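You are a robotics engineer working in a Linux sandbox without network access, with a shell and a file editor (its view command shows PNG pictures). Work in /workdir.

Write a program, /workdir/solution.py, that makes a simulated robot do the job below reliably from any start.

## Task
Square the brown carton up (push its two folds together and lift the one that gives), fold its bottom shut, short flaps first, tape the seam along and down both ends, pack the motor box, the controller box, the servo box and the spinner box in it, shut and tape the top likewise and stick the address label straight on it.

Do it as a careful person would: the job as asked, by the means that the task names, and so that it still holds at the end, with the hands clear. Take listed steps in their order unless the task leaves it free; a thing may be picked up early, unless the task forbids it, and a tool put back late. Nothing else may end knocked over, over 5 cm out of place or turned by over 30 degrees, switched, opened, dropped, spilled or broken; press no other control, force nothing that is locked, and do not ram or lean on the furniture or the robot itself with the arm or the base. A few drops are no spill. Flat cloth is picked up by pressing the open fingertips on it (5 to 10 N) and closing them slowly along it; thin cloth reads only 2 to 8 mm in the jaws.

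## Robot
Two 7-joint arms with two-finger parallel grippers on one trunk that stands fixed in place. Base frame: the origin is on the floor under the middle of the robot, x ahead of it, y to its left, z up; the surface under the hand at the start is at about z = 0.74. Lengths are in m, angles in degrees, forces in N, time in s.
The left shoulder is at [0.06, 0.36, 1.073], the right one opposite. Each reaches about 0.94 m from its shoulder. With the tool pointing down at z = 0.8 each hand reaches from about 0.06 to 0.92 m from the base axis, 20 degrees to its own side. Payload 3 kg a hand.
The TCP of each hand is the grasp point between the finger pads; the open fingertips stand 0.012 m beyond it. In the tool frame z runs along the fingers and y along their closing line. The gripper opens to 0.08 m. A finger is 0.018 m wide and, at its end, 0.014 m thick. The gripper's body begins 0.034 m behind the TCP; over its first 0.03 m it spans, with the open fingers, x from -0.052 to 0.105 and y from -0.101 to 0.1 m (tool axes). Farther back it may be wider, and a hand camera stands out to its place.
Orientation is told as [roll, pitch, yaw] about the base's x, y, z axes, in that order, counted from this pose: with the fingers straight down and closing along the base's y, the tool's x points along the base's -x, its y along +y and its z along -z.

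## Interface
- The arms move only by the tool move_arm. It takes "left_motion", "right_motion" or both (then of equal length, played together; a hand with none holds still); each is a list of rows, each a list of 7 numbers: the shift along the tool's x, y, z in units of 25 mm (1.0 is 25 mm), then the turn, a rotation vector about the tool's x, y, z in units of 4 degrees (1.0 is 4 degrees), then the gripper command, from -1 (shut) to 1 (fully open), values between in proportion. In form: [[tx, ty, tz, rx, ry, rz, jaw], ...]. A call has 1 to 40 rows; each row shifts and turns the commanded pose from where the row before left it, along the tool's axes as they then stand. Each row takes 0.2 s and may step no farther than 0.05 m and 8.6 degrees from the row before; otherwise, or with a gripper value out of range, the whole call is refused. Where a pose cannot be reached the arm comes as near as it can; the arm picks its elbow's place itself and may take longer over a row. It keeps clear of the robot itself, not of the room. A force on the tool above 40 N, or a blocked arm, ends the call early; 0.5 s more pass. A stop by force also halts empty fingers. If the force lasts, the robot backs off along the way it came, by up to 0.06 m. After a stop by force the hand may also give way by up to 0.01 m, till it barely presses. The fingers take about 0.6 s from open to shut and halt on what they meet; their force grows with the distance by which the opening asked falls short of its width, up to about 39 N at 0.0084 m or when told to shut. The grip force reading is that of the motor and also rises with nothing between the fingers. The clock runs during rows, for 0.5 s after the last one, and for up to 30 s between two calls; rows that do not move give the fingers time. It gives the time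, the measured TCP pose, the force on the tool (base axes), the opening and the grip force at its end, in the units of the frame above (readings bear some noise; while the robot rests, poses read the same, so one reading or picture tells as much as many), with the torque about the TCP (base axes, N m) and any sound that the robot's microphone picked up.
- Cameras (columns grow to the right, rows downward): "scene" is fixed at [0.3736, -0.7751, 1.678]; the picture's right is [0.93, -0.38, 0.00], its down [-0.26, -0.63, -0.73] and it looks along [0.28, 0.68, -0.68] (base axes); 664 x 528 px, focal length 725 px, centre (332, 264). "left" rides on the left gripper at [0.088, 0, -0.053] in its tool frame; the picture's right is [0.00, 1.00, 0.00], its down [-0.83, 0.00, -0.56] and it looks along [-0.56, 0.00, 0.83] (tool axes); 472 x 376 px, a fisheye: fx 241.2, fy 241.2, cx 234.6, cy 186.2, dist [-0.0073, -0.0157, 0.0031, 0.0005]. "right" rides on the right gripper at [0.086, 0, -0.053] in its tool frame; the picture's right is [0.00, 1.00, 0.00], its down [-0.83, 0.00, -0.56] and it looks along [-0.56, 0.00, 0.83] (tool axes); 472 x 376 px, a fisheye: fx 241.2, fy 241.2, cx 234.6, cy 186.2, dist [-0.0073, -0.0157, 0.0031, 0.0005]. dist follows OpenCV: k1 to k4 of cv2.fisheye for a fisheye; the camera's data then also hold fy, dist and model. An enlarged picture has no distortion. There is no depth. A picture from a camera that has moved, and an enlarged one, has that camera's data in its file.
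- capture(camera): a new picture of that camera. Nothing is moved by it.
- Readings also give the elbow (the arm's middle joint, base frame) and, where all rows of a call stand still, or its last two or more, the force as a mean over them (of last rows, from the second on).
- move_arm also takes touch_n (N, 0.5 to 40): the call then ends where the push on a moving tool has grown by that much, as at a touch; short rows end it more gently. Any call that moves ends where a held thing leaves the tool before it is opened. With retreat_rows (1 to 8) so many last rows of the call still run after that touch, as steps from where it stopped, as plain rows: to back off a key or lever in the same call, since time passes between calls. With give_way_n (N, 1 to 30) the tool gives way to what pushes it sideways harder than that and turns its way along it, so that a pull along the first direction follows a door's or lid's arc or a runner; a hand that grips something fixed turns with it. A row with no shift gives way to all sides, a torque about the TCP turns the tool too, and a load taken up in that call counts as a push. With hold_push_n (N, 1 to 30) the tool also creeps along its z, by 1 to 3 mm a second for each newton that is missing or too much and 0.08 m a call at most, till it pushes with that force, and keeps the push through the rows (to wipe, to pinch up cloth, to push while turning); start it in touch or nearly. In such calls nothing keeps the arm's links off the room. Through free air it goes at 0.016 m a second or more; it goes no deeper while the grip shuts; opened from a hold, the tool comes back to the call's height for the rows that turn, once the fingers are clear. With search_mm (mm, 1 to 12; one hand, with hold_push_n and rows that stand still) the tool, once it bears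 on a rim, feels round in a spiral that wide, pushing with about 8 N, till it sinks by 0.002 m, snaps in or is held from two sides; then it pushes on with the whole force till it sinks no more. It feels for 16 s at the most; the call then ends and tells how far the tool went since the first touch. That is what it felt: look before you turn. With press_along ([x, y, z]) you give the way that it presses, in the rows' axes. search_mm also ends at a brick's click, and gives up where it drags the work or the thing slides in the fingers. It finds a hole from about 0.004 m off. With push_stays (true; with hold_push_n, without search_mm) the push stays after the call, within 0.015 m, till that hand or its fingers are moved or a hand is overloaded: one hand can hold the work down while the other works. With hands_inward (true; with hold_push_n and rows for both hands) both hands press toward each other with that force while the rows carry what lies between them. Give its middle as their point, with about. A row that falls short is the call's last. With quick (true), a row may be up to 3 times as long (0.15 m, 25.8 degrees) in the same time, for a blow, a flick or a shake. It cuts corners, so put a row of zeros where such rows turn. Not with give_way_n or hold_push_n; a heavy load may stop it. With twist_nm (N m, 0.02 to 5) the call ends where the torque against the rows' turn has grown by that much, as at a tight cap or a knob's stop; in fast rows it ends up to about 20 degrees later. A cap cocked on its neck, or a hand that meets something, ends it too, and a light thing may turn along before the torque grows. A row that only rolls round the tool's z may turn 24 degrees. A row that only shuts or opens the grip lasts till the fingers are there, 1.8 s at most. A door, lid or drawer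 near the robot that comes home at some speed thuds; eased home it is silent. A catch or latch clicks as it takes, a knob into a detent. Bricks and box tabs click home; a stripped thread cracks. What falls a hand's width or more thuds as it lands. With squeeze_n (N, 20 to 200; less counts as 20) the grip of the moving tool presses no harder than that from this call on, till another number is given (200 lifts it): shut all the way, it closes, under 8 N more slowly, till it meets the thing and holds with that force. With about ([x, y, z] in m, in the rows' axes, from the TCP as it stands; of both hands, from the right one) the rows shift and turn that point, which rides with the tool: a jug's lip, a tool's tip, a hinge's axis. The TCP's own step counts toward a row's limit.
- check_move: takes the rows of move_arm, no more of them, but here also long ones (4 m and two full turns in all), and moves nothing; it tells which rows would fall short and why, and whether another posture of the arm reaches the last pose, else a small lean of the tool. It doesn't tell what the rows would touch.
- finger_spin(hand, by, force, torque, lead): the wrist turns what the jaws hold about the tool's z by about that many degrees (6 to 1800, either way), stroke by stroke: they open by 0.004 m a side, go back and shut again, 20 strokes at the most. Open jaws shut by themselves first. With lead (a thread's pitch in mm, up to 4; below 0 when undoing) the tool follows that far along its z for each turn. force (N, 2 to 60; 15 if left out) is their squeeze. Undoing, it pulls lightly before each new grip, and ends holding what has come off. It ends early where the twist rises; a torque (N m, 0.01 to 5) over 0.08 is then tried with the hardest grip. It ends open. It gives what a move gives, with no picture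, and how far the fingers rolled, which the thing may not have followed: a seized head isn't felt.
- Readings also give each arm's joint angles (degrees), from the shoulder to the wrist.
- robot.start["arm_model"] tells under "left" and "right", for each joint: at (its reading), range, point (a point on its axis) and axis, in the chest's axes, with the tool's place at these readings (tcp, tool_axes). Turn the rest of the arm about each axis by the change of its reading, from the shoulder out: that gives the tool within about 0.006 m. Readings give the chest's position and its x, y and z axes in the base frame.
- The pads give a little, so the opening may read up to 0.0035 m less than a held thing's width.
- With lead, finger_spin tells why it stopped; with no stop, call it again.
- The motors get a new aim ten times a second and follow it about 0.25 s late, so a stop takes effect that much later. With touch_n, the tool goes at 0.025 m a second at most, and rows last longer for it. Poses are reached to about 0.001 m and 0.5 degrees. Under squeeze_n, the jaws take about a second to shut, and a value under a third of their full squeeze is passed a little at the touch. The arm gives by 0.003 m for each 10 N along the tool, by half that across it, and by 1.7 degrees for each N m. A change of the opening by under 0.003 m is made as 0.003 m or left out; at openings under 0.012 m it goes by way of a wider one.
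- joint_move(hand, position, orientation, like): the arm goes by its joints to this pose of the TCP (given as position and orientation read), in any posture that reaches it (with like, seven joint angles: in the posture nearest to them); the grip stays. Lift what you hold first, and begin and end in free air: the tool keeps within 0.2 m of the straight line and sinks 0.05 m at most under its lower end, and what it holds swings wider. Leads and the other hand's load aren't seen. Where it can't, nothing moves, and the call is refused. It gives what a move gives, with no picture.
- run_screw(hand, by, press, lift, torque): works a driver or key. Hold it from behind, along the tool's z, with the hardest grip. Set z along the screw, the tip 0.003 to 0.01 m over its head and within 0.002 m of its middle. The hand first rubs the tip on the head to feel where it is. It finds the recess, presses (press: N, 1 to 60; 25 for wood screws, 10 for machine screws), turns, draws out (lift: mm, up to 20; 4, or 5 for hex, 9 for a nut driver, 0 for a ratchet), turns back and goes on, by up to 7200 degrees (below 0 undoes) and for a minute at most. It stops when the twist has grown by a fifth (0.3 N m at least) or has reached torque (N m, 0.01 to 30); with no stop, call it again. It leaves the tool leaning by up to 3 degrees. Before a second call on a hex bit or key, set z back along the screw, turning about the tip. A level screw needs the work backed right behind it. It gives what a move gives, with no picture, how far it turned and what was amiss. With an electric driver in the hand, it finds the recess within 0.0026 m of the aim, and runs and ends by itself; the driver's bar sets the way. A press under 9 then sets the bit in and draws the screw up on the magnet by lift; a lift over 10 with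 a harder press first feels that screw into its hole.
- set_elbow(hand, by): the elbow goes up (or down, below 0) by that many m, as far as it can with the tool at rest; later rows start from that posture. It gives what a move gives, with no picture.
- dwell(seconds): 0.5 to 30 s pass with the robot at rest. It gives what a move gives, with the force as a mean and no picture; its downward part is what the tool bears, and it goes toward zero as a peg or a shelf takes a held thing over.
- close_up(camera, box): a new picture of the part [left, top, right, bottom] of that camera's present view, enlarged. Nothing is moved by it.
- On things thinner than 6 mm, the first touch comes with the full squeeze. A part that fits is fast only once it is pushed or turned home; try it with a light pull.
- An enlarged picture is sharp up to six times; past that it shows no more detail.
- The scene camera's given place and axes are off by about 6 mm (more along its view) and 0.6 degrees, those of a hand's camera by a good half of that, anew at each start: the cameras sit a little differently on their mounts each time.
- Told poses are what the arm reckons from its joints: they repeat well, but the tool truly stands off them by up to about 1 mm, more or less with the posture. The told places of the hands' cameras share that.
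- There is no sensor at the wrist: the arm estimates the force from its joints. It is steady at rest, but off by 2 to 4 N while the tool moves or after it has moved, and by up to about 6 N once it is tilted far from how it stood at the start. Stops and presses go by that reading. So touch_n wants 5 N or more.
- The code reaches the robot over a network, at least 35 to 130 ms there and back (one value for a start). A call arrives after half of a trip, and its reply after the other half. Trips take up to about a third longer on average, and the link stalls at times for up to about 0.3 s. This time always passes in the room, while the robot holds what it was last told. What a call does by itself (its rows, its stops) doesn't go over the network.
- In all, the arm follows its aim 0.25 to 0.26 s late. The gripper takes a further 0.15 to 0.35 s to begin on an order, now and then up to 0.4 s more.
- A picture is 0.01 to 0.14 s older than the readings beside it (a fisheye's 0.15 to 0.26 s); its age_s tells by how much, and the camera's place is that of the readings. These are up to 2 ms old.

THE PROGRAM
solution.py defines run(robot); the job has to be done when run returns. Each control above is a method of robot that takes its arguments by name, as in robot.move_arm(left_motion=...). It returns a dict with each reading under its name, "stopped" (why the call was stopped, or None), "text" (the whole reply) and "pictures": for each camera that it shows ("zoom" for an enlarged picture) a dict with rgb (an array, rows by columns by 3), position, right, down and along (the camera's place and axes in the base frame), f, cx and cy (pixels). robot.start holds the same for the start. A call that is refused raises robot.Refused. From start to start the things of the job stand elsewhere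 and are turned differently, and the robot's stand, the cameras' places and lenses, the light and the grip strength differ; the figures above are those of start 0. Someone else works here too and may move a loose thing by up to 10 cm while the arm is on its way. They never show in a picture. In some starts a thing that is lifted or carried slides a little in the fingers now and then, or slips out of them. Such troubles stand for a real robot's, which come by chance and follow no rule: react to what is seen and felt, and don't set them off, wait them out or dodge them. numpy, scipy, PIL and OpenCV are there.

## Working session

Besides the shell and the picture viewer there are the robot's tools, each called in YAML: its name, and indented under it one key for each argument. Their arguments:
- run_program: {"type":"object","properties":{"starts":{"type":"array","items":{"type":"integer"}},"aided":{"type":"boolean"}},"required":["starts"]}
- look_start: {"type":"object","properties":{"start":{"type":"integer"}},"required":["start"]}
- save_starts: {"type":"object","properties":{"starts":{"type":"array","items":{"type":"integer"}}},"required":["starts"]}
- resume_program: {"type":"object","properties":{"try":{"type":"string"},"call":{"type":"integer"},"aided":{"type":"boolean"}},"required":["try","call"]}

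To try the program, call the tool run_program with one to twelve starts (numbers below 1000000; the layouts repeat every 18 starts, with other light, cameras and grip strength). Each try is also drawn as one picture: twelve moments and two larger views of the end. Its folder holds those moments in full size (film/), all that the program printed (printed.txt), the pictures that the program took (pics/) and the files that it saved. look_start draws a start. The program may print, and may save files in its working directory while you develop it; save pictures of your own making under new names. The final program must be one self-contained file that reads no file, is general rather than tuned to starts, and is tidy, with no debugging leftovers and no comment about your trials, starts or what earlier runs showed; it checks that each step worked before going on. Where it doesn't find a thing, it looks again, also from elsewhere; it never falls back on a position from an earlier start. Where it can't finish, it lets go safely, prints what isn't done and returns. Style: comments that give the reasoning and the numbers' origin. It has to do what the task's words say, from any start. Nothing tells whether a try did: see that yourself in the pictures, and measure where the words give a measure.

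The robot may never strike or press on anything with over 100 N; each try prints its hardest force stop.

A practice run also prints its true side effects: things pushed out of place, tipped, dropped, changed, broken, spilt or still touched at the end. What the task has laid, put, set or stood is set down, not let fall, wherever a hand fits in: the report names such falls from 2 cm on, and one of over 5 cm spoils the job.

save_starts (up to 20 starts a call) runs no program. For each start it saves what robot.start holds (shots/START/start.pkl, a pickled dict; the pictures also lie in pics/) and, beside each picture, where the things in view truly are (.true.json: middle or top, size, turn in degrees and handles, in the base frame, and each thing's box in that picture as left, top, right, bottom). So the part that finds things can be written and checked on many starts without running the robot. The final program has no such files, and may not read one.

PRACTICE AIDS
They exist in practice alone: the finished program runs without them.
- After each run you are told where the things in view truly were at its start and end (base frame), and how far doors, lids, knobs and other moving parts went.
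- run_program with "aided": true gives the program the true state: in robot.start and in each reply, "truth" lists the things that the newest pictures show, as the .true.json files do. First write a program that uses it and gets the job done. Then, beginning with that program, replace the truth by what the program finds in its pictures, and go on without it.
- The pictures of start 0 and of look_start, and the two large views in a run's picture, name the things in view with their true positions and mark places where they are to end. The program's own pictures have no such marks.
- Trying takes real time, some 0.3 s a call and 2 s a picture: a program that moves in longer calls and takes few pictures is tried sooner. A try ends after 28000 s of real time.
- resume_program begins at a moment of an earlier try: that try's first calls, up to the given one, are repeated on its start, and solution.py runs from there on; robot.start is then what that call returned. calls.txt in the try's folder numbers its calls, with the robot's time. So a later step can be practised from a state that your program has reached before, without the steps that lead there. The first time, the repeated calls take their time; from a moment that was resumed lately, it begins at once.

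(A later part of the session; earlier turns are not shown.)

```bash
cd /workdir; ls; wc -l src/*; cat src/1_geometry.py
```

```text
__pycache__
build.sh
kin.py
last.sh
lay.py
lg.sh
lib0.py
mk.sh
mont.py
off.py
pics
runs
shots
solution.py
src
start0
t1.py
t2.py
t3.py
t4.py
t5.py
t6.py
t7.py
t8.py
t_col.py
v
warp.py
  124 src/1_geometry.py
  351 src/2_arms.py
  224 src/3_sight.py
  321 src/4_eyes.py
   45 src/dev.py
 1065 total
"""Square up a flat carton, tape its bottom, pack four boxes, tape its top and label it.

The file has four parts: geometry, the arms (kinematics and planning), sight, and the job.
Lengths are in m, angles in degrees, forces in N, all in the robot's base frame.
"""
from collections import namedtuple
from itertools import product

import cv2
import numpy as np
from scipy.spatial.transform import Rotation

# ======================================================================================
# Geometry
# ======================================================================================

X, Y, Z = np.eye(3)
TABLE = 0.74                      # height of the table top, from the robot's description
SIDE = {'left': 1, 'right': -1}   # sign of y on each hand's own side
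OTHER = {'left': 'right', 'right': 'left'}
OPEN = 0.08                       # the gripper's full opening
TIP = 0.012                       # the fingertips stand this far beyond the TCP
HALF_FINGER = 0.009               # half a finger's width
DOWN = np.diag([-1.0, 1.0, -1.0])  # tool axes at roll = pitch = yaw = 0

# A pose of the TCP: place, tool axes as columns, and opening (None: as it is).
Pose = namedtuple('Pose', 'p R jaw', defaults=[None])
# A cuboid: middle, axes as columns, half sizes.
Block = namedtuple('Block', 'centre R half')


class Trouble(Exception):
    """A step did not go as it should; the text says how."""


def vec(*values):
    return np.array(values, float)


def unit(v):
    return np.asarray(v, float) / np.linalg.norm(v)


def sin(degrees):
    return np.sin(np.radians(degrees))


def cos(degrees):
    return np.cos(np.radians(degrees))


def wrap(angle, period=360):
    return (angle + period / 2) % period - period / 2


def heading(v):
    """Direction of a vector seen from above."""
    return np.degrees(np.arctan2(v[1], v[0]))


def turn(axis, degrees):
    """Rotation matrix about a unit axis."""
    k = np.array([[0, -axis[2], axis[1]], [axis[2], 0, -axis[0]], [-axis[1], axis[0], 0]])
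    return np.eye(3) + sin(degrees) * k + (1 - cos(degrees)) * k @ k


def frame(z, x):
    """Axes with the given z, and an x as near to the given one as that allows."""
    z = unit(z)
    x = unit(x - z * (z @ x))
    return np.column_stack([x, np.cross(z, x), z])


def turn_between(a, b):
    """Rotation vector in degrees, in a's own axes, that takes axes a to axes b."""
    return Rotation.from_matrix(a.T @ b).as_rotvec(degrees=True)


def shifted(pose, by, jaw=None):
    return Pose(pose.p + by, pose.R, pose.jaw if jaw is None else jaw)


def steps_between(a, b, step, swing):
    """How many rows it takes from pose a to pose b with no row over step m or swing degrees."""
    need = max(np.linalg.norm(b.p - a.p) / step, np.linalg.norm(turn_between(a.R, b.R)) / swing)
    return max(1, int(np.ceil(need - 1e-6)))


def between(a, b, count):
    """count evenly spaced poses after a, ending at b."""
    swing = turn_between(a.R, b.R)
    jaw = a.jaw if b.jaw is None else b.jaw
    return [Pose(a.p + (b.p - a.p) * t,
                 a.R @ Rotation.from_rotvec(swing * t, degrees=True).as_matrix(), jaw)
            for t in np.arange(1, count + 1) / count]


def upright_block(x, y, yaw, size, foot=TABLE):
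    """A cuboid of this size that stands at the height foot."""
    half = np.asarray(size, float) / 2
    return Block(vec(x, y, foot + half[2]), turn(Z, yaw), half)


def distance_to(block, points):
    """Distance of points (..., 3) from a block's surface, negative inside."""
    beyond = np.abs((points - block.centre) @ block.R) - block.half
    return np.linalg.norm(np.maximum(beyond, 0), axis=-1) + np.minimum(beyond.max(-1), 0)


def clearance(blocks, centres, radii):
    """Least gap between the blocks and each set of spheres (..., spheres, 3)."""
    gap = np.full(centres.shape[:-2], 1.0)
    for block in blocks:
        gap = np.minimum(gap, (distance_to(block, centres) - radii).min(-1))
    return gap


def sphere_gap(a, a_radii, b, b_radii):
    """Least gap between two sets of spheres (..., spheres, 3)."""
    squares = ((a * a).sum(-1)[..., :, None] + (b * b).sum(-1)[..., None, :]
               - 2 * a @ np.swapaxes(b, -1, -2))
    return (np.sqrt(np.maximum(squares, 0)) - a_radii[:, None] - b_radii).min((-1, -2))
```

```bash
cd /workdir; cat src/2_arms.py
```

```text
# ======================================================================================
# The arms
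# ======================================================================================

# Joint ranges and link offsets, as robot.start["arm_model"] gives them. Each offset leads
# from a joint to the next (the last to the TCP), in the axes of the link between them.
RANGES = vec([-164, 164], [-99, 99], [-164, 164], [6, 174], [-164, 164], [-33, 179], [-209, 119])
LINKS = vec([0, 0, 0], [0, 0, 0.316], [0.0825, 0, 0], [-0.0825, 0, 0.384], [0, 0, 0],
            [-0.088, 0, 0.107], [0, 0, 0.1])
SHOULDERS = {hand: vec(0.06, 0.36 * side, 1.073) for hand, side in SIDE.items()}

# Spheres that cover the links, sized from the pictures of the arm: link, x, y, z, radius.
# Link 7 stands for the tool frame. The first five, up to the elbow, are the upper arm.
LINK_SPHERES = vec(
    [1, 0, 0, 0.12, 0.065], [1, 0, 0, 0.21, 0.065], [2, 0.02, 0.02, -0.02, 0.07],
    [3, 0, 0.05, 0, 0.065], [3, 0, -0.05, 0, 0.065], [3, -0.06, -0.02, 0.05, 0.065],
    [3, -0.0825, 0, 0.12, 0.06], [4, 0, 0, -0.2, 0.06], [4, 0, 0.055, -0.14, 0.045],
    [4, 0, 0.08, -0.07, 0.045], [4, 0, 0.075, 0, 0.06], [5, 0, -0.005, 0, 0.06],
    [5, -0.088, 0, 0.01, 0.055], [5, -0.07, 0, -0.035, 0.055], [7, 0, 0, -0.14, 0.048],
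    [7, 0.045, 0.045, -0.128, 0.038])
UPPER_ARM = 5
# The same for the gripper's body, the block behind it and its camera (tool frame).
HAND_SPHERES = vec(
    *[[0, y, z, 0.023] for y in np.linspace(-0.08, 0.08, 7) for z in (-0.055, -0.086)],
    [-0.032, 0.012, -0.063, 0.023], [-0.032, -0.012, -0.063, 0.023],
    [0.052, 0, -0.078, 0.02], [0.092, 0, -0.066, 0.019])

FLIGHT_GAP = 0.025   # room kept in free flight: covers the spheres' and the sighting errors
LEVER = 0.3          # m that one radian counts as, where turns and shifts are weighed together


def hand_spheres(jaw):
    """x, y, z, radius of the spheres that cover a hand with this opening (tool frame)."""
    fingers = [[0, side * (jaw / 2 + out), z, radius] for side in (1, -1)
               for out, z, radius in ((0.007, 0.003, 0.009), (0.014, -0.02, 0.014))]
    return np.vstack([HAND_SPHERES, fingers])


def chain(hand, q):
    """Origins (n, 8, 3) and axes (n, 8, 3, 3) of the seven links and the tool, for postures q."""
    count = len(q)
    origins, axes = np.empty((count, 8, 3)), np.empty((count, 8, 3, 3))
    p, R = np.tile(SHOULDERS[hand], (count, 1)), np.tile(np.eye(3), (count, 1, 1))
    cosines, sines = cos(q)[..., None], sin(q)[..., None]
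    for i in range(7):
        # Odd joints bend about y; even ones roll about z, in mirrored sense on the two arms.
        a, b, s = (2, 0, sines[:, i]) if i % 2 else (0, 1, -SIDE[hand] * sines[:, i])
        first, second = R[..., a].copy(), R[..., b].copy()
        R[..., a] = cosines[:, i] * first + s * second
        R[..., b] = cosines[:, i] * second - s * first
        origins[:, i], axes[:, i] = p, R
        p = p + R @ LINKS[i]
    origins[:, 7], axes[:, 7] = p, R
    return origins, axes


def jacobian(hand, origins, axes):
    joints = np.where((np.arange(7) % 2 == 1)[:, None], axes[:, :7, :, 1],
                      -SIDE[hand] * axes[:, :7, :, 2])
    shifts = np.cross(joints, origins[:, 7:] - origins[:, :7])
    return np.swapaxes(np.concatenate([shifts, LEVER * joints], -1), 1, 2)


def pursue(hand, q, pose, rounds):
    """Move postures q to a pose by least joint motion, as the arm itself does along rows.

    Returns the new postures and by how much each misses the pose."""
    for i in range(rounds + 1):
        origins, axes = chain(hand, q)
        swing = Rotation.from_matrix(pose.R @ np.swapaxes(axes[:, 7], 1, 2)).as_rotvec()
        miss = np.hstack([pose.p - origins[:, 7], LEVER * swing])
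        if i == rounds:
            return q, np.linalg.norm(miss, axis=1)
        J = jacobian(hand, origins, axes)
        Jt = np.swapaxes(J, 1, 2)
        dq = np.degrees(Jt @ np.linalg.solve(J @ Jt + 1e-4 * np.eye(6), miss[..., None]))[..., 0]
        q = np.clip(q + dq / np.maximum(1, np.abs(dq).max(1, keepdims=True) / 25), *RANGES.T)


class Arms:
    """Drives the two arms and keeps them off what is known of the room."""

    def __init__(self, robot):
        self.robot = robot
        self.reading = robot.start
        self.random = np.random.default_rng(0)
        # The robot keeps its commanded pose between calls, and with it any preload.
        self.aim = {hand: self.pose(hand)._replace(jaw=OPEN) for hand in SIDE}
        self.load = {hand: np.empty((0, 4)) for hand in SIDE}   # spheres of what a hand holds
        self.room = {'table': Block(vec(0.7, 0, TABLE - 0.5), np.eye(3), vec(1, 1.5, 0.5)),
                     'mast': upright_block(-0.08, 0, 0, (0.16, 0.16, 1.2))}
        for hand, shoulder in SHOULDERS.items():
            self.room[hand + ' column'] = upright_block(*shoulder[:2], 0, (0.15, 0.15, 0.36))

    # ---- readings ----

    def pose(self, hand):
        R = Rotation.from_euler('xyz', self.reading[hand + '_orientation'], degrees=True)
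        return Pose(vec(*self.reading[hand + '_position']), R.as_matrix() @ DOWN, self.width(hand))

    def width(self, hand):
        return self.reading[hand + '_gripper_width']

    def force(self, hand):
        return vec(*self.reading[hand + '_wrist_force'])

    def joints(self, hand):
        return vec(*self.reading[hand + '_joint angles'])

    def call(self, control, **arguments):
        reply = getattr(self.robot, control)(**arguments)
        if 'left_position' in reply:
            self.reading = reply
        return reply

    def wait(self, seconds):
        self.call('dwell', seconds=seconds)

    def settle(self, hand):
        """After a stop the robot's commanded pose is wherever the hand has come to be."""
        self.aim[hand] = self.pose(hand)._replace(jaw=self.aim[hand].jaw)

    # ---- straight motion ----

    def move(self, ways, step=0.04, swing=8, **options):
        """Take hands through their lists of poses, in step with each other.

        step and swing bound a row of 0.2 s. Returns whether the touch asked for in the
        options ended the motion; any other stop raises Trouble."""
        rows = {hand: [self.aim[hand]] for hand in ways}
        for goals in zip(*ways.values()):
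            count = max(steps_between(rows[hand][-1], goal, step, swing)
                        for hand, goal in zip(ways, goals))
            for hand, goal in zip(ways, goals):
                rows[hand] += between(rows[hand][-1], goal, count)
        for first in range(0, len(rows[hand]) - 1, 40):
            motions = {}
            for hand, poses in rows.items():
                part = poses[first:first + 41]
                motions[hand + '_motion'] = [
                    [*map(float, a.R.T @ (b.p - a.p) / 0.025),
                     *map(float, turn_between(a.R, b.R) / 4),
                     float(np.clip(2 * b.jaw / OPEN - 1, -1, 1))] for a, b in zip(part, part[1:])]
            try:
                reply = self.call('move_arm', **motions, **options)
            except self.robot.Refused as refusal:
                raise Trouble(f'a motion was refused: {refusal}') from None
            why = reply['stopped'] or ('out of reach' in reply['text'] and 'out of reach')
            for hand, poses in rows.items():
                self.aim[hand] = poses[first:first + 41][-1]
                if why or 'hold_push_n' in options:
                    self.settle(hand)
            if why and 'touch_n' in options and 'changed by' in why:
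                return True
            if why:
                raise Trouble(why)
        return False

    def go(self, hand, *poses, **options):
        return self.move({hand: poses}, **options)

    def nudge(self, hand, by, **options):
        return self.go(hand, shifted(self.aim[hand], by), **options)

    def jaws(self, hand, opening, **options):
        self.go(hand, self.aim[hand]._replace(jaw=opening), **options)

    # ---- what a posture would touch ----

    def tool_spheres(self, hand, jaw=None):
        own = hand_spheres(self.width(hand) if jaw is None else jaw)
        return np.vstack([own, self.load[hand]])

    def body(self, hand, q):
        """Centres (n, spheres, 3) and radii of the links, then the hand, in postures q."""
        tool = self.tool_spheres(hand)
        links = np.r_[LINK_SPHERES[:, 0].astype(int), [7] * len(tool)]
        spheres = np.vstack([LINK_SPHERES[:, 1:], tool])
        origins, axes = chain(hand, q)
        centres = origins[:, links] + np.einsum('nsij,sj->nsi', axes[:, links], spheres[:, :3])
        return centres, spheres[:, 3]

    def blocks(self, ignore=()):
        return [block for name, block in self.room.items() if not name.startswith(tuple(ignore))]

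    def own_gap(self, centres, radii):
        """Gap between the hand with its load and the same arm's upper part."""
        hand = len(LINK_SPHERES) - 2
        return sphere_gap(centres[:, :UPPER_ARM], radii[:UPPER_ARM], centres[:, hand:], radii[hand:])

    def flight_gap(self, hand, q):
        """Least gap of the whole arm, in each posture, to the room and to the other arm."""
        centres, radii = self.body(hand, q)
        other = self.body(OTHER[hand], self.joints(OTHER[hand])[None])
        return np.min([clearance(self.blocks(), centres[:, 2:], radii[2:]),
                       sphere_gap(centres, radii, *other) - 0.01,
                       self.own_gap(centres, radii)], axis=0)

    def hand_gap(self, hand, poses, ignore=()):
        """Least gap of the hand and its load, over these poses, to the things not ignored."""
        gaps = []
        for pose in poses:
            spheres = self.tool_spheres(hand, pose.jaw)
            gaps.append(clearance(self.blocks(ignore), pose.p + spheres[:, :3] @ pose.R.T,
                                  spheres[:, 3]))
        return float(min(gaps))

    # ---- choosing postures ----

    def postures(self, hand, stroke, ignore=()):
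        """Postures in which a stroke (a list of poses) can be begun, with a merit for each.

        Each is followed through the stroke as the arm would. Merit 1 means ample room to
        joint limits, singularities and obstacles; under 0, the stroke cannot be made.
        Returns merits (n), postures along the stroke (n, steps, 7), best first."""
        reach = stroke[0].p - SHOULDERS[hand]
        natural = vec(-SIDE[hand] * heading(reach), 25, 0, 110, 0, 60, -45)
        seeds = natural + vec(70, 50, 90, 45, 135, 45, 150) * self.random.uniform(-1, 1, (120, 7))
        q, miss = pursue(hand, np.vstack([self.joints(hand), seeds]), stroke[0], 25)
        path = [q[miss < 5e-4]]
        for a, b in zip(stroke, stroke[1:]):
            for pose in between(a, b, steps_between(a, b, 0.04, 12)):
                if len(path[-1]):
                    q, miss = pursue(hand, path[-1], pose, 3)
                    path = [earlier[miss < 0.002] for earlier in path + [q]]
        path = np.stack(path, 1)
        if not len(path):
            return np.empty(0), path
        q = path.reshape(-1, 7)
        centres, radii = self.body(hand, q)
        links = slice(2, len(LINK_SPHERES))
        J = jacobian(hand, *chain(hand, q))
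        margins = np.stack([
            (np.minimum(q - RANGES[:, 0], RANGES[:, 1] - q).min(1) - 1) / 14,
            (140 - q[:, 5]) / 15,     # bent back farther, the hand's camera meets the forearm
            np.sqrt(np.linalg.eigvalsh(J @ np.swapaxes(J, 1, 2))[:, 0].clip(0)) / 0.07,
            clearance(self.blocks(ignore), centres[:, links], radii[links]) / 0.04,
            self.own_gap(centres, radii) / 0.04], -1).reshape(len(path), -1, 5).min(1).clip(max=1)
        # Among equals, take what is near the present posture and keeps the elbow high.
        detour = np.abs(path[:, 0] - self.joints(hand)).mean(1) + np.abs(path[:, 0, 2]) / 3
        merits = margins.min(1) * (0.7 + 0.3 * margins.mean(1)) * np.exp(-detour / 600)
        order = np.argsort(-merits)
        return merits[order], path[order]

    def apart(self, hand, paths, other_paths):
        """Least gap (n, m) between the arms for each pairing of their paths of postures."""
        def spheres(arm, q):
            moments = np.linspace(0, q.shape[1] - 1, 6).round().astype(int)
            centres, radii = self.body(arm, q[:, moments].reshape(-1, 7))
            return centres.reshape(len(q), 6, -1, 3), radii
        (a, a_radii), (b, b_radii) = spheres(hand, paths), spheres(OTHER[hand], other_paths)
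        return sphere_gap(a[:, None], a_radii, b[None], b_radii).min(-1)

    def choose(self, hand, stroke, ignore=(), alone=False):
        """The best merit and starting posture for one arm's stroke while the other stays."""
        merits, paths = self.postures(hand, stroke, ignore)
        if not len(merits):
            return -1.0, None
        if not alone:
            gaps = self.apart(hand, paths, self.joints(OTHER[hand])[None, None])[:, 0]
            merits = np.minimum(merits, (gaps - 0.01) / 0.05 + 0.01 * merits)
        return merits.max(), paths[merits.argmax(), 0]

    def begin(self, hand, stroke, ignore=()):
        """Bring a hand to the first pose of a stroke, in a posture that lasts to its end."""
        merit, q = self.choose(hand, stroke, ignore)
        if merit <= 0:
            raise Trouble(f'the {hand} arm has no posture for its next stroke')
        self.fly(hand, q)
        self.go(hand, stroke[0])

    def begin_both(self, strokes, ignore=()):
        """The same for strokes that the two arms make together."""
        found = [self.postures(hand, strokes[hand], ignore) for hand in SIDE]
        if not all(len(merits) for merits, _ in found):
            raise Trouble('the arms have no postures for their next stroke')
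        (left_merits, left), (right_merits, right) = [(m[:24], p[:24]) for m, p in found]
        own = np.minimum.outer(left_merits, right_merits)
        merits = (np.minimum(own, (self.apart('left', left, right) - 0.01) / 0.06)
                  + 0.02 * np.add.outer(left_merits, right_merits))
        i, j = np.unravel_index(merits.argmax(), merits.shape)
        if merits[i, j] <= 0:
            raise Trouble('the arms have no postures for their next stroke')
        goals = {'left': left[i, 0], 'right': right[j, 0]}
        # The arm whose goal is freer goes first; the other makes way if it has to.
        first = max(SIDE, key=lambda hand: self.flight_gap(hand, goals[hand][None])[0])
        if self.flight_gap(first, goals[first][None])[0] < 0.01:
            self.park(OTHER[first])
        for hand in (first, OTHER[first]):
            self.fly(hand, goals[hand])
        self.move({hand: stroke[:1] for hand, stroke in strokes.items()})

    def park(self, hand):
        """High above the table's near corner, out of the other arm's way."""
        self.begin(hand, [Pose(vec(0.45, 0.33 * SIDE[hand], 1.1), DOWN)])

    # ---- free flight ----

    def route(self, hand, start, goal):
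        """Postures joined by straight, free joint motions (two random trees, then shortcuts)."""
        ends = self.flight_gap(hand, np.array([start, goal]))

        def free(a, b):
            q = np.linspace(a, b, int(np.abs(b - a).max() / 2.5) + 2)
            # Close to an end that is itself tight, it is enough not to come any nearer.
            allowed = np.minimum(*[gap - 0.002 + 0.0006 * np.abs(q - end).max(1)
                                   for gap, end in zip(ends, (start, goal))])
            return (self.flight_gap(hand, q) > allowed.clip(max=FLIGHT_GAP)).all()

        if free(start, goal):
            return [start, goal]
        trees = [[[start]], [[goal]]]     # each node is kept as its way from the root
        for attempt in range(2500):
            own, far = trees[attempt % 2], trees[1 - attempt % 2]
            target = start + (goal - start) * self.random.uniform()
            target = target + self.random.normal(0, 25 + attempt / 20, 7)
            target = np.clip(target, RANGES[:, 0] + 5, RANGES[:, 1] - 5)
            way = min(own, key=lambda nodes: np.abs(nodes[-1] - target).sum())
            stride = target - way[-1]
            node = way[-1] + stride * min(1, self.random.uniform(10, 45) / np.abs(stride).max())
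            if not free(way[-1], node):
                continue
            own.append(way + [node])
            rest = min(far, key=lambda nodes: np.abs(nodes[-1] - node).sum())
            if free(node, rest[-1]):
                nodes = (own[-1] + rest[::-1])[::-1 if attempt % 2 else 1]
                short, i = [start], 0
                while i < len(nodes) - 1:
                    i = next(j for j in range(len(nodes) - 1, i, -1)
                             if j == i + 1 or free(nodes[i], nodes[j]))
                    short.append(nodes[i])
                return short
        raise Trouble(f'the {hand} arm finds no free way')

    def fly(self, hand, goal):
        """Go to a posture by joint moves, each so short that the robot has no choice of path."""
        nodes = self.route(hand, self.joints(hand), goal)
        for a, b in zip(nodes, nodes[1:]):
            for q in np.linspace(a, b, int(np.ceil(np.abs(b - a).max() / 50)) + 1)[1:]:
                origins, axes = chain(hand, q[None])
                angles = Rotation.from_matrix(axes[0, 7] @ DOWN).as_euler('xyz', degrees=True)
                try:
                    reply = self.call('joint_move', hand=hand, position=origins[0, 7].tolist(),
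                                      orientation=angles.tolist(), like=q.tolist())
                except self.robot.Refused as refusal:
                    raise Trouble(f'a joint move was refused: {refusal}') from None
                self.settle(hand)
                if reply['stopped']:
                    raise Trouble(reply['stopped'])
```

```bash
cd /workdir; cat src/3_sight.py
```

```text
# ======================================================================================
# Sight: things are found by their colour and measured by fitting their outline
# ======================================================================================

# Hue range and least saturation of each colour, with the grey table balanced to white.
# The ranges lie round the things' hues: card 32, tape 26, boxes 49, 149, 217 and 3.
COLOURS = {'card': (15, 41, 0.22), 'yellow': (41, 70, 0.4), 'green': (100, 185, 0.08),
           'blue': (195, 240, 0.22), 'red': (-25, 13, 0.3), 'slate': (190, 250, 0.07)}
# Where a hand camera sits and how it is turned (tool frame), from the robot's description.
CAMERA_AT = vec(0.087, 0, -0.053)
CAMERA_AXES = frame(vec(-0.56, 0, 0.83), Y)
RIM = 48   # points round each face of a shape


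def sample(image, uv):
    """An image's values at points (..., 2) between its pixels."""
    points = np.asarray(uv, np.float32)
    grid = points.reshape(-1, points.shape[-2], 2)
    values = cv2.remap(np.asarray(image, np.float32), grid, None, cv2.INTER_LINEAR,
                       borderMode=cv2.BORDER_REPLICATE)
    return values.reshape(points.shape[:-1])


def signed_distance(mask):
    """Pixels from a mask's outline, negative inside."""
    inside = cv2.distanceTransform(mask.astype(np.uint8), cv2.DIST_L2, 0)
    outside = cv2.distanceTransform((~mask).astype(np.uint8), cv2.DIST_L2, 0)
    return np.where(mask, 0.5 - inside, outside - 0.5).clip(-200, 200)


def outlines(mask):
    return cv2.findContours(mask.astype(np.uint8), cv2.RETR_EXTERNAL, cv2.CHAIN_APPROX_NONE)[0]


class Picture:
    """A hand camera's picture, with the camera's corrected place and the picture's colours."""

    def __init__(self, data, tool, mount, white):
        self.data, self.tool = data, tool
        # mount is the camera's error on the hand: a shift and a turn, in the tool frame.
        swing = Rotation.from_rotvec(tool.R @ mount[3:], degrees=True).as_matrix()
        self.position = data['position'] + tool.R @ mount[:3]
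        self.axes = swing @ np.column_stack([data['right'], data['down'], data['along']])
        self.f, self.centre = data['f'], vec(data['cx'], data['cy'])
        self.lens = None
        if data.get('model') == 'fisheye':
            angles = np.linspace(0, 1.5, 300)
            self.lens = angles, angles * np.polyval([*data['dist'][::-1], 1], angles ** 2)

        rgb = cv2.GaussianBlur(np.asarray(data['rgb'], np.float32), (0, 0), 0.8) / white
        self.shape = rgb.shape[:2]
        self.value = rgb.mean(-1)
        # The 0.08 keeps the grain of dark pixels from counting as colour.
        warm = (rgb[..., 0] - rgb[..., 1:].mean(-1)) / (self.value + 0.08)
        green = cos(30) * (rgb[..., 1] - rgb[..., 2]) / (self.value + 0.08)
        self.hue = (np.degrees(np.arctan2(green, warm)) + 60) % 360 - 60
        self.saturation = np.hypot(warm, green)

        # Rays that cross the fingers' plane outside the jaws, or the gripper's body, show
        # the hand itself; those over 58 degrees off the axis show the lens's black rim.
        rays = self.rays(np.dstack(np.mgrid[:self.shape[0], :self.shape[1]][::-1]))
        local, eye = rays @ tool.R, (self.position - tool.p) @ tool.R
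        _, y, z = np.moveaxis(eye + local * (eye[0] / np.maximum(-local[..., :1], 1e-6)), -1, 0)
        self.seen = ~(((z < TIP + 0.008) & (np.abs(y) > tool.jaw / 2 - 0.006)) | (z < -0.028))
        self.seen &= local @ CAMERA_AXES[:, 2] > cos(58)
        self.seen[[0, -1]] = self.seen[:, [0, -1]] = False

    def project(self, points):
        local = (points - self.position) @ self.axes
        if self.lens is None:
            return self.centre + self.f * local[..., :2] / np.maximum(local[..., 2:], 0.01)
        off = np.linalg.norm(local[..., :2], axis=-1, keepdims=True) + 1e-9
        radius = np.interp(np.arctan2(off, local[..., 2:]), *self.lens)
        return self.centre + self.f * radius * local[..., :2] / off

    def rays(self, uv):
        flat = (uv - self.centre) / self.f
        off = np.linalg.norm(flat, axis=-1, keepdims=True) + 1e-9
        angle = np.arctan(off) if self.lens is None else np.interp(off, *self.lens[::-1])
        return np.concatenate([flat / off * np.sin(angle), np.cos(angle)], -1) @ self.axes.T

    def on_level(self, uv, z):
        """Where the rays through these pixels come down to height z."""
        rays = self.rays(uv)
        return self.position + rays * (z - self.position[2]) / np.minimum(rays[..., 2:], -0.01)

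    def coloured(self, colour):
        low, high, least = COLOURS[colour]
        saturation = self.saturation * ((self.hue > low) & (self.hue < high) & self.seen)
        # Edges are blurred: they lie where the colour has fallen to about 0.4 of that beside them.
        beside = cv2.dilate(saturation.astype(np.float32), np.ones((9, 9)))
        return (saturation > 0.4 * beside) & (beside > least)

    def mask(self, colour, distance):
        """The patches of a colour (or of given pixels), with print and stripes filled in."""
        pixels = self.coloured(colour) if isinstance(colour, str) else colour
        size = int(0.011 * self.f / distance) | 1
        mask = cv2.medianBlur(pixels.astype(np.uint8), 3)
        mask = cv2.morphologyEx(mask, cv2.MORPH_CLOSE,
                                cv2.getStructuringElement(cv2.MORPH_ELLIPSE, (size, size)))
        return cv2.drawContours(mask, outlines(mask), -1, 1, -1) > 0

    def draw(self, faces):
        """The mask that a shape (faces, points, 3) would leave."""
        mask = np.zeros(self.shape, np.uint8)
        for face in (self.project(faces).clip(-2000, 2000) * 16).round().astype(np.int32):
            cv2.fillPoly(mask, [face], 1, shift=4)
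        return mask > 0

    def cover(self, faces, mask):
        """The share of a shape that lies on a mask."""
        drawn = self.draw(faces)
        return np.count_nonzero(drawn & mask) / max(np.count_nonzero(drawn), 1)

    def match(self, faces, mask):
        """How well a shape and the patches that it touches cover each other, from 0 to 1."""
        drawn = self.draw(faces)
        count, patches = cv2.connectedComponents(mask.astype(np.uint8))
        touched = np.bincount(patches[drawn], minlength=count) > 0
        touched[0] = False
        # What cannot be seen counts half against it.
        either = ((touched[patches] | drawn) & self.seen).sum() + (drawn & ~self.seen).sum() / 2
        return (drawn & mask & self.seen).sum() / max(either, 1)


def outline_at(mask):
    """A function that gives, at pixels uv, the distance from a mask's outline and its slope."""
    field = cv2.GaussianBlur(signed_distance(mask), (0, 0), 0.7)
    down, across = np.gradient(cv2.GaussianBlur(field, (0, 0), 1.5))
    return lambda uv: (sample(field, uv), np.stack([sample(across, uv), sample(down, uv)], -1))


def fit(guess, spread, views, slack=0.016):
    """Adjust parameters till each shape's outline lies on that of its mask.

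    views holds (picture, mask, function from parameters to faces); spread says how far each
    parameter may be off. Points farther than slack from the mask's outline count less, and
    slack shrinks to 2 mm, so that hidden or merged parts end up with no say."""
    guess, spread = np.array(guess, float), np.array(spread, float)
    found = [outline_at(mask) for _, mask, _ in views]
    x = guess.copy()
    for scale in np.maximum(slack * 0.75 ** np.arange(14), 0.002):
        rows, misses = [np.eye(len(x))], [(x - guess) / spread]
        for (picture, _, shape), observed in zip(views, found):
            faces = shape(x)
            uv = picture.project(faces)
            depth, outward = outline_at(picture.draw(faces))(uv)
            miss, slope = observed(uv)
            # Points count that are on the shape's outline, in view, and face as the mask's edge.
            seen = sample(cv2.erode(picture.seen.astype(np.uint8), np.ones((5, 5))), uv) > 0.99
            use = (depth > -1.5) & seen & ((outward * slope).sum(-1) > 0.2)
            if not use.any():
                continue
            metres = np.linalg.norm(faces[use] - picture.position, axis=1) / picture.f
            miss = miss[use] * metres
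            moved = np.array([picture.project(shape(x + d)[use]) - uv[use]
                              for d in np.diag(spread) / 1000]) * 1000
            # A mask may be a little too fat or thin all round; that must not shift the fit.
            if scale < 0.004:
                miss -= np.clip(np.median(miss), -0.001, 0.001)
            weight = 1 / (1 + (miss / scale) ** 2) / (2 * scale)
            rows.append((moved * slope[use]).sum(-1).T * (metres * weight)[:, None])
            misses.append(miss * weight)
        x -= spread * np.linalg.lstsq(np.vstack(rows), np.concatenate(misses), rcond=None)[0]
    return x


# ---- shapes, as arrays (faces, points round each face, 3) ----

def quads(corners):
    """Faces from their corners (faces, 4, 3). Points keep off the corners, which blur."""
    corners = np.asarray(corners, float)
    t = np.linspace(0.02, 0.98, RIM // 4)[:, None]
    sides = corners[:, :, None] * (1 - t) + np.roll(corners, -1, 1)[:, :, None] * t
    return sides.reshape(-1, RIM, 3)


UNIT_CUBE = quads([np.roll([[a, b, end] for a, b in ((-1, -1), (1, -1), (1, 1), (-1, 1))], axis, 1)
                   for axis in range(3) for end in (-1, 1)])


def cuboid(block):
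    return block.centre + (UNIT_CUBE * block.half) @ block.R.T


def disc(centre, radius):
    angles = np.linspace(0, 360, RIM, endpoint=False)
    return (centre + radius * np.column_stack([cos(angles), sin(angles), 0 * angles]))[None]


def placed(faces, place):
    """Faces, given about the origin at yaw 0, moved to place = (x, y, yaw)."""
    return faces @ turn(Z, place[2]).T + vec(place[0], place[1], 0)


def search(pictures, colour, shapes, near):
    """The best match of any of the shapes among the patches of a colour in the pictures.

    Each shape is given about its middle; near = (point, radius) limits where it may be.
    Returns (match, index of the shape, place), with match 0 where there is nothing."""
    best = (0.0, None, None)
    for picture in pictures:
        mask = picture.mask(colour, picture.position[2] - TABLE)
        tries = []
        for outline in outlines(mask):
            moments = cv2.moments(outline)
            if moments['m00'] < 60:
                continue
            for index, shape in enumerate(shapes):
                middle = picture.on_level(vec(moments['m10'], moments['m01']) / moments['m00'],
                                          shape[..., 2].mean())
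                if np.linalg.norm(middle[:2] - near[0][:2]) < near[1]:
                    place = max(((*middle[:2], yaw) for yaw in range(0, 360, 8)),
                                key=lambda place: picture.cover(placed(shape, place), mask))
                    tries.append((picture.match(placed(shape, place), mask), index, place))
        for _, index, place in sorted(tries, reverse=True)[:3]:
            def shape_at(x, shape=shapes[index]):
                return placed(shape, x)
            place = fit(place, (0.05, 0.05, 30), [(picture, mask, shape_at)])
            best = max(best, (picture.match(shape_at(place), mask), index, place),
                       key=lambda found: found[0])
    return best
```

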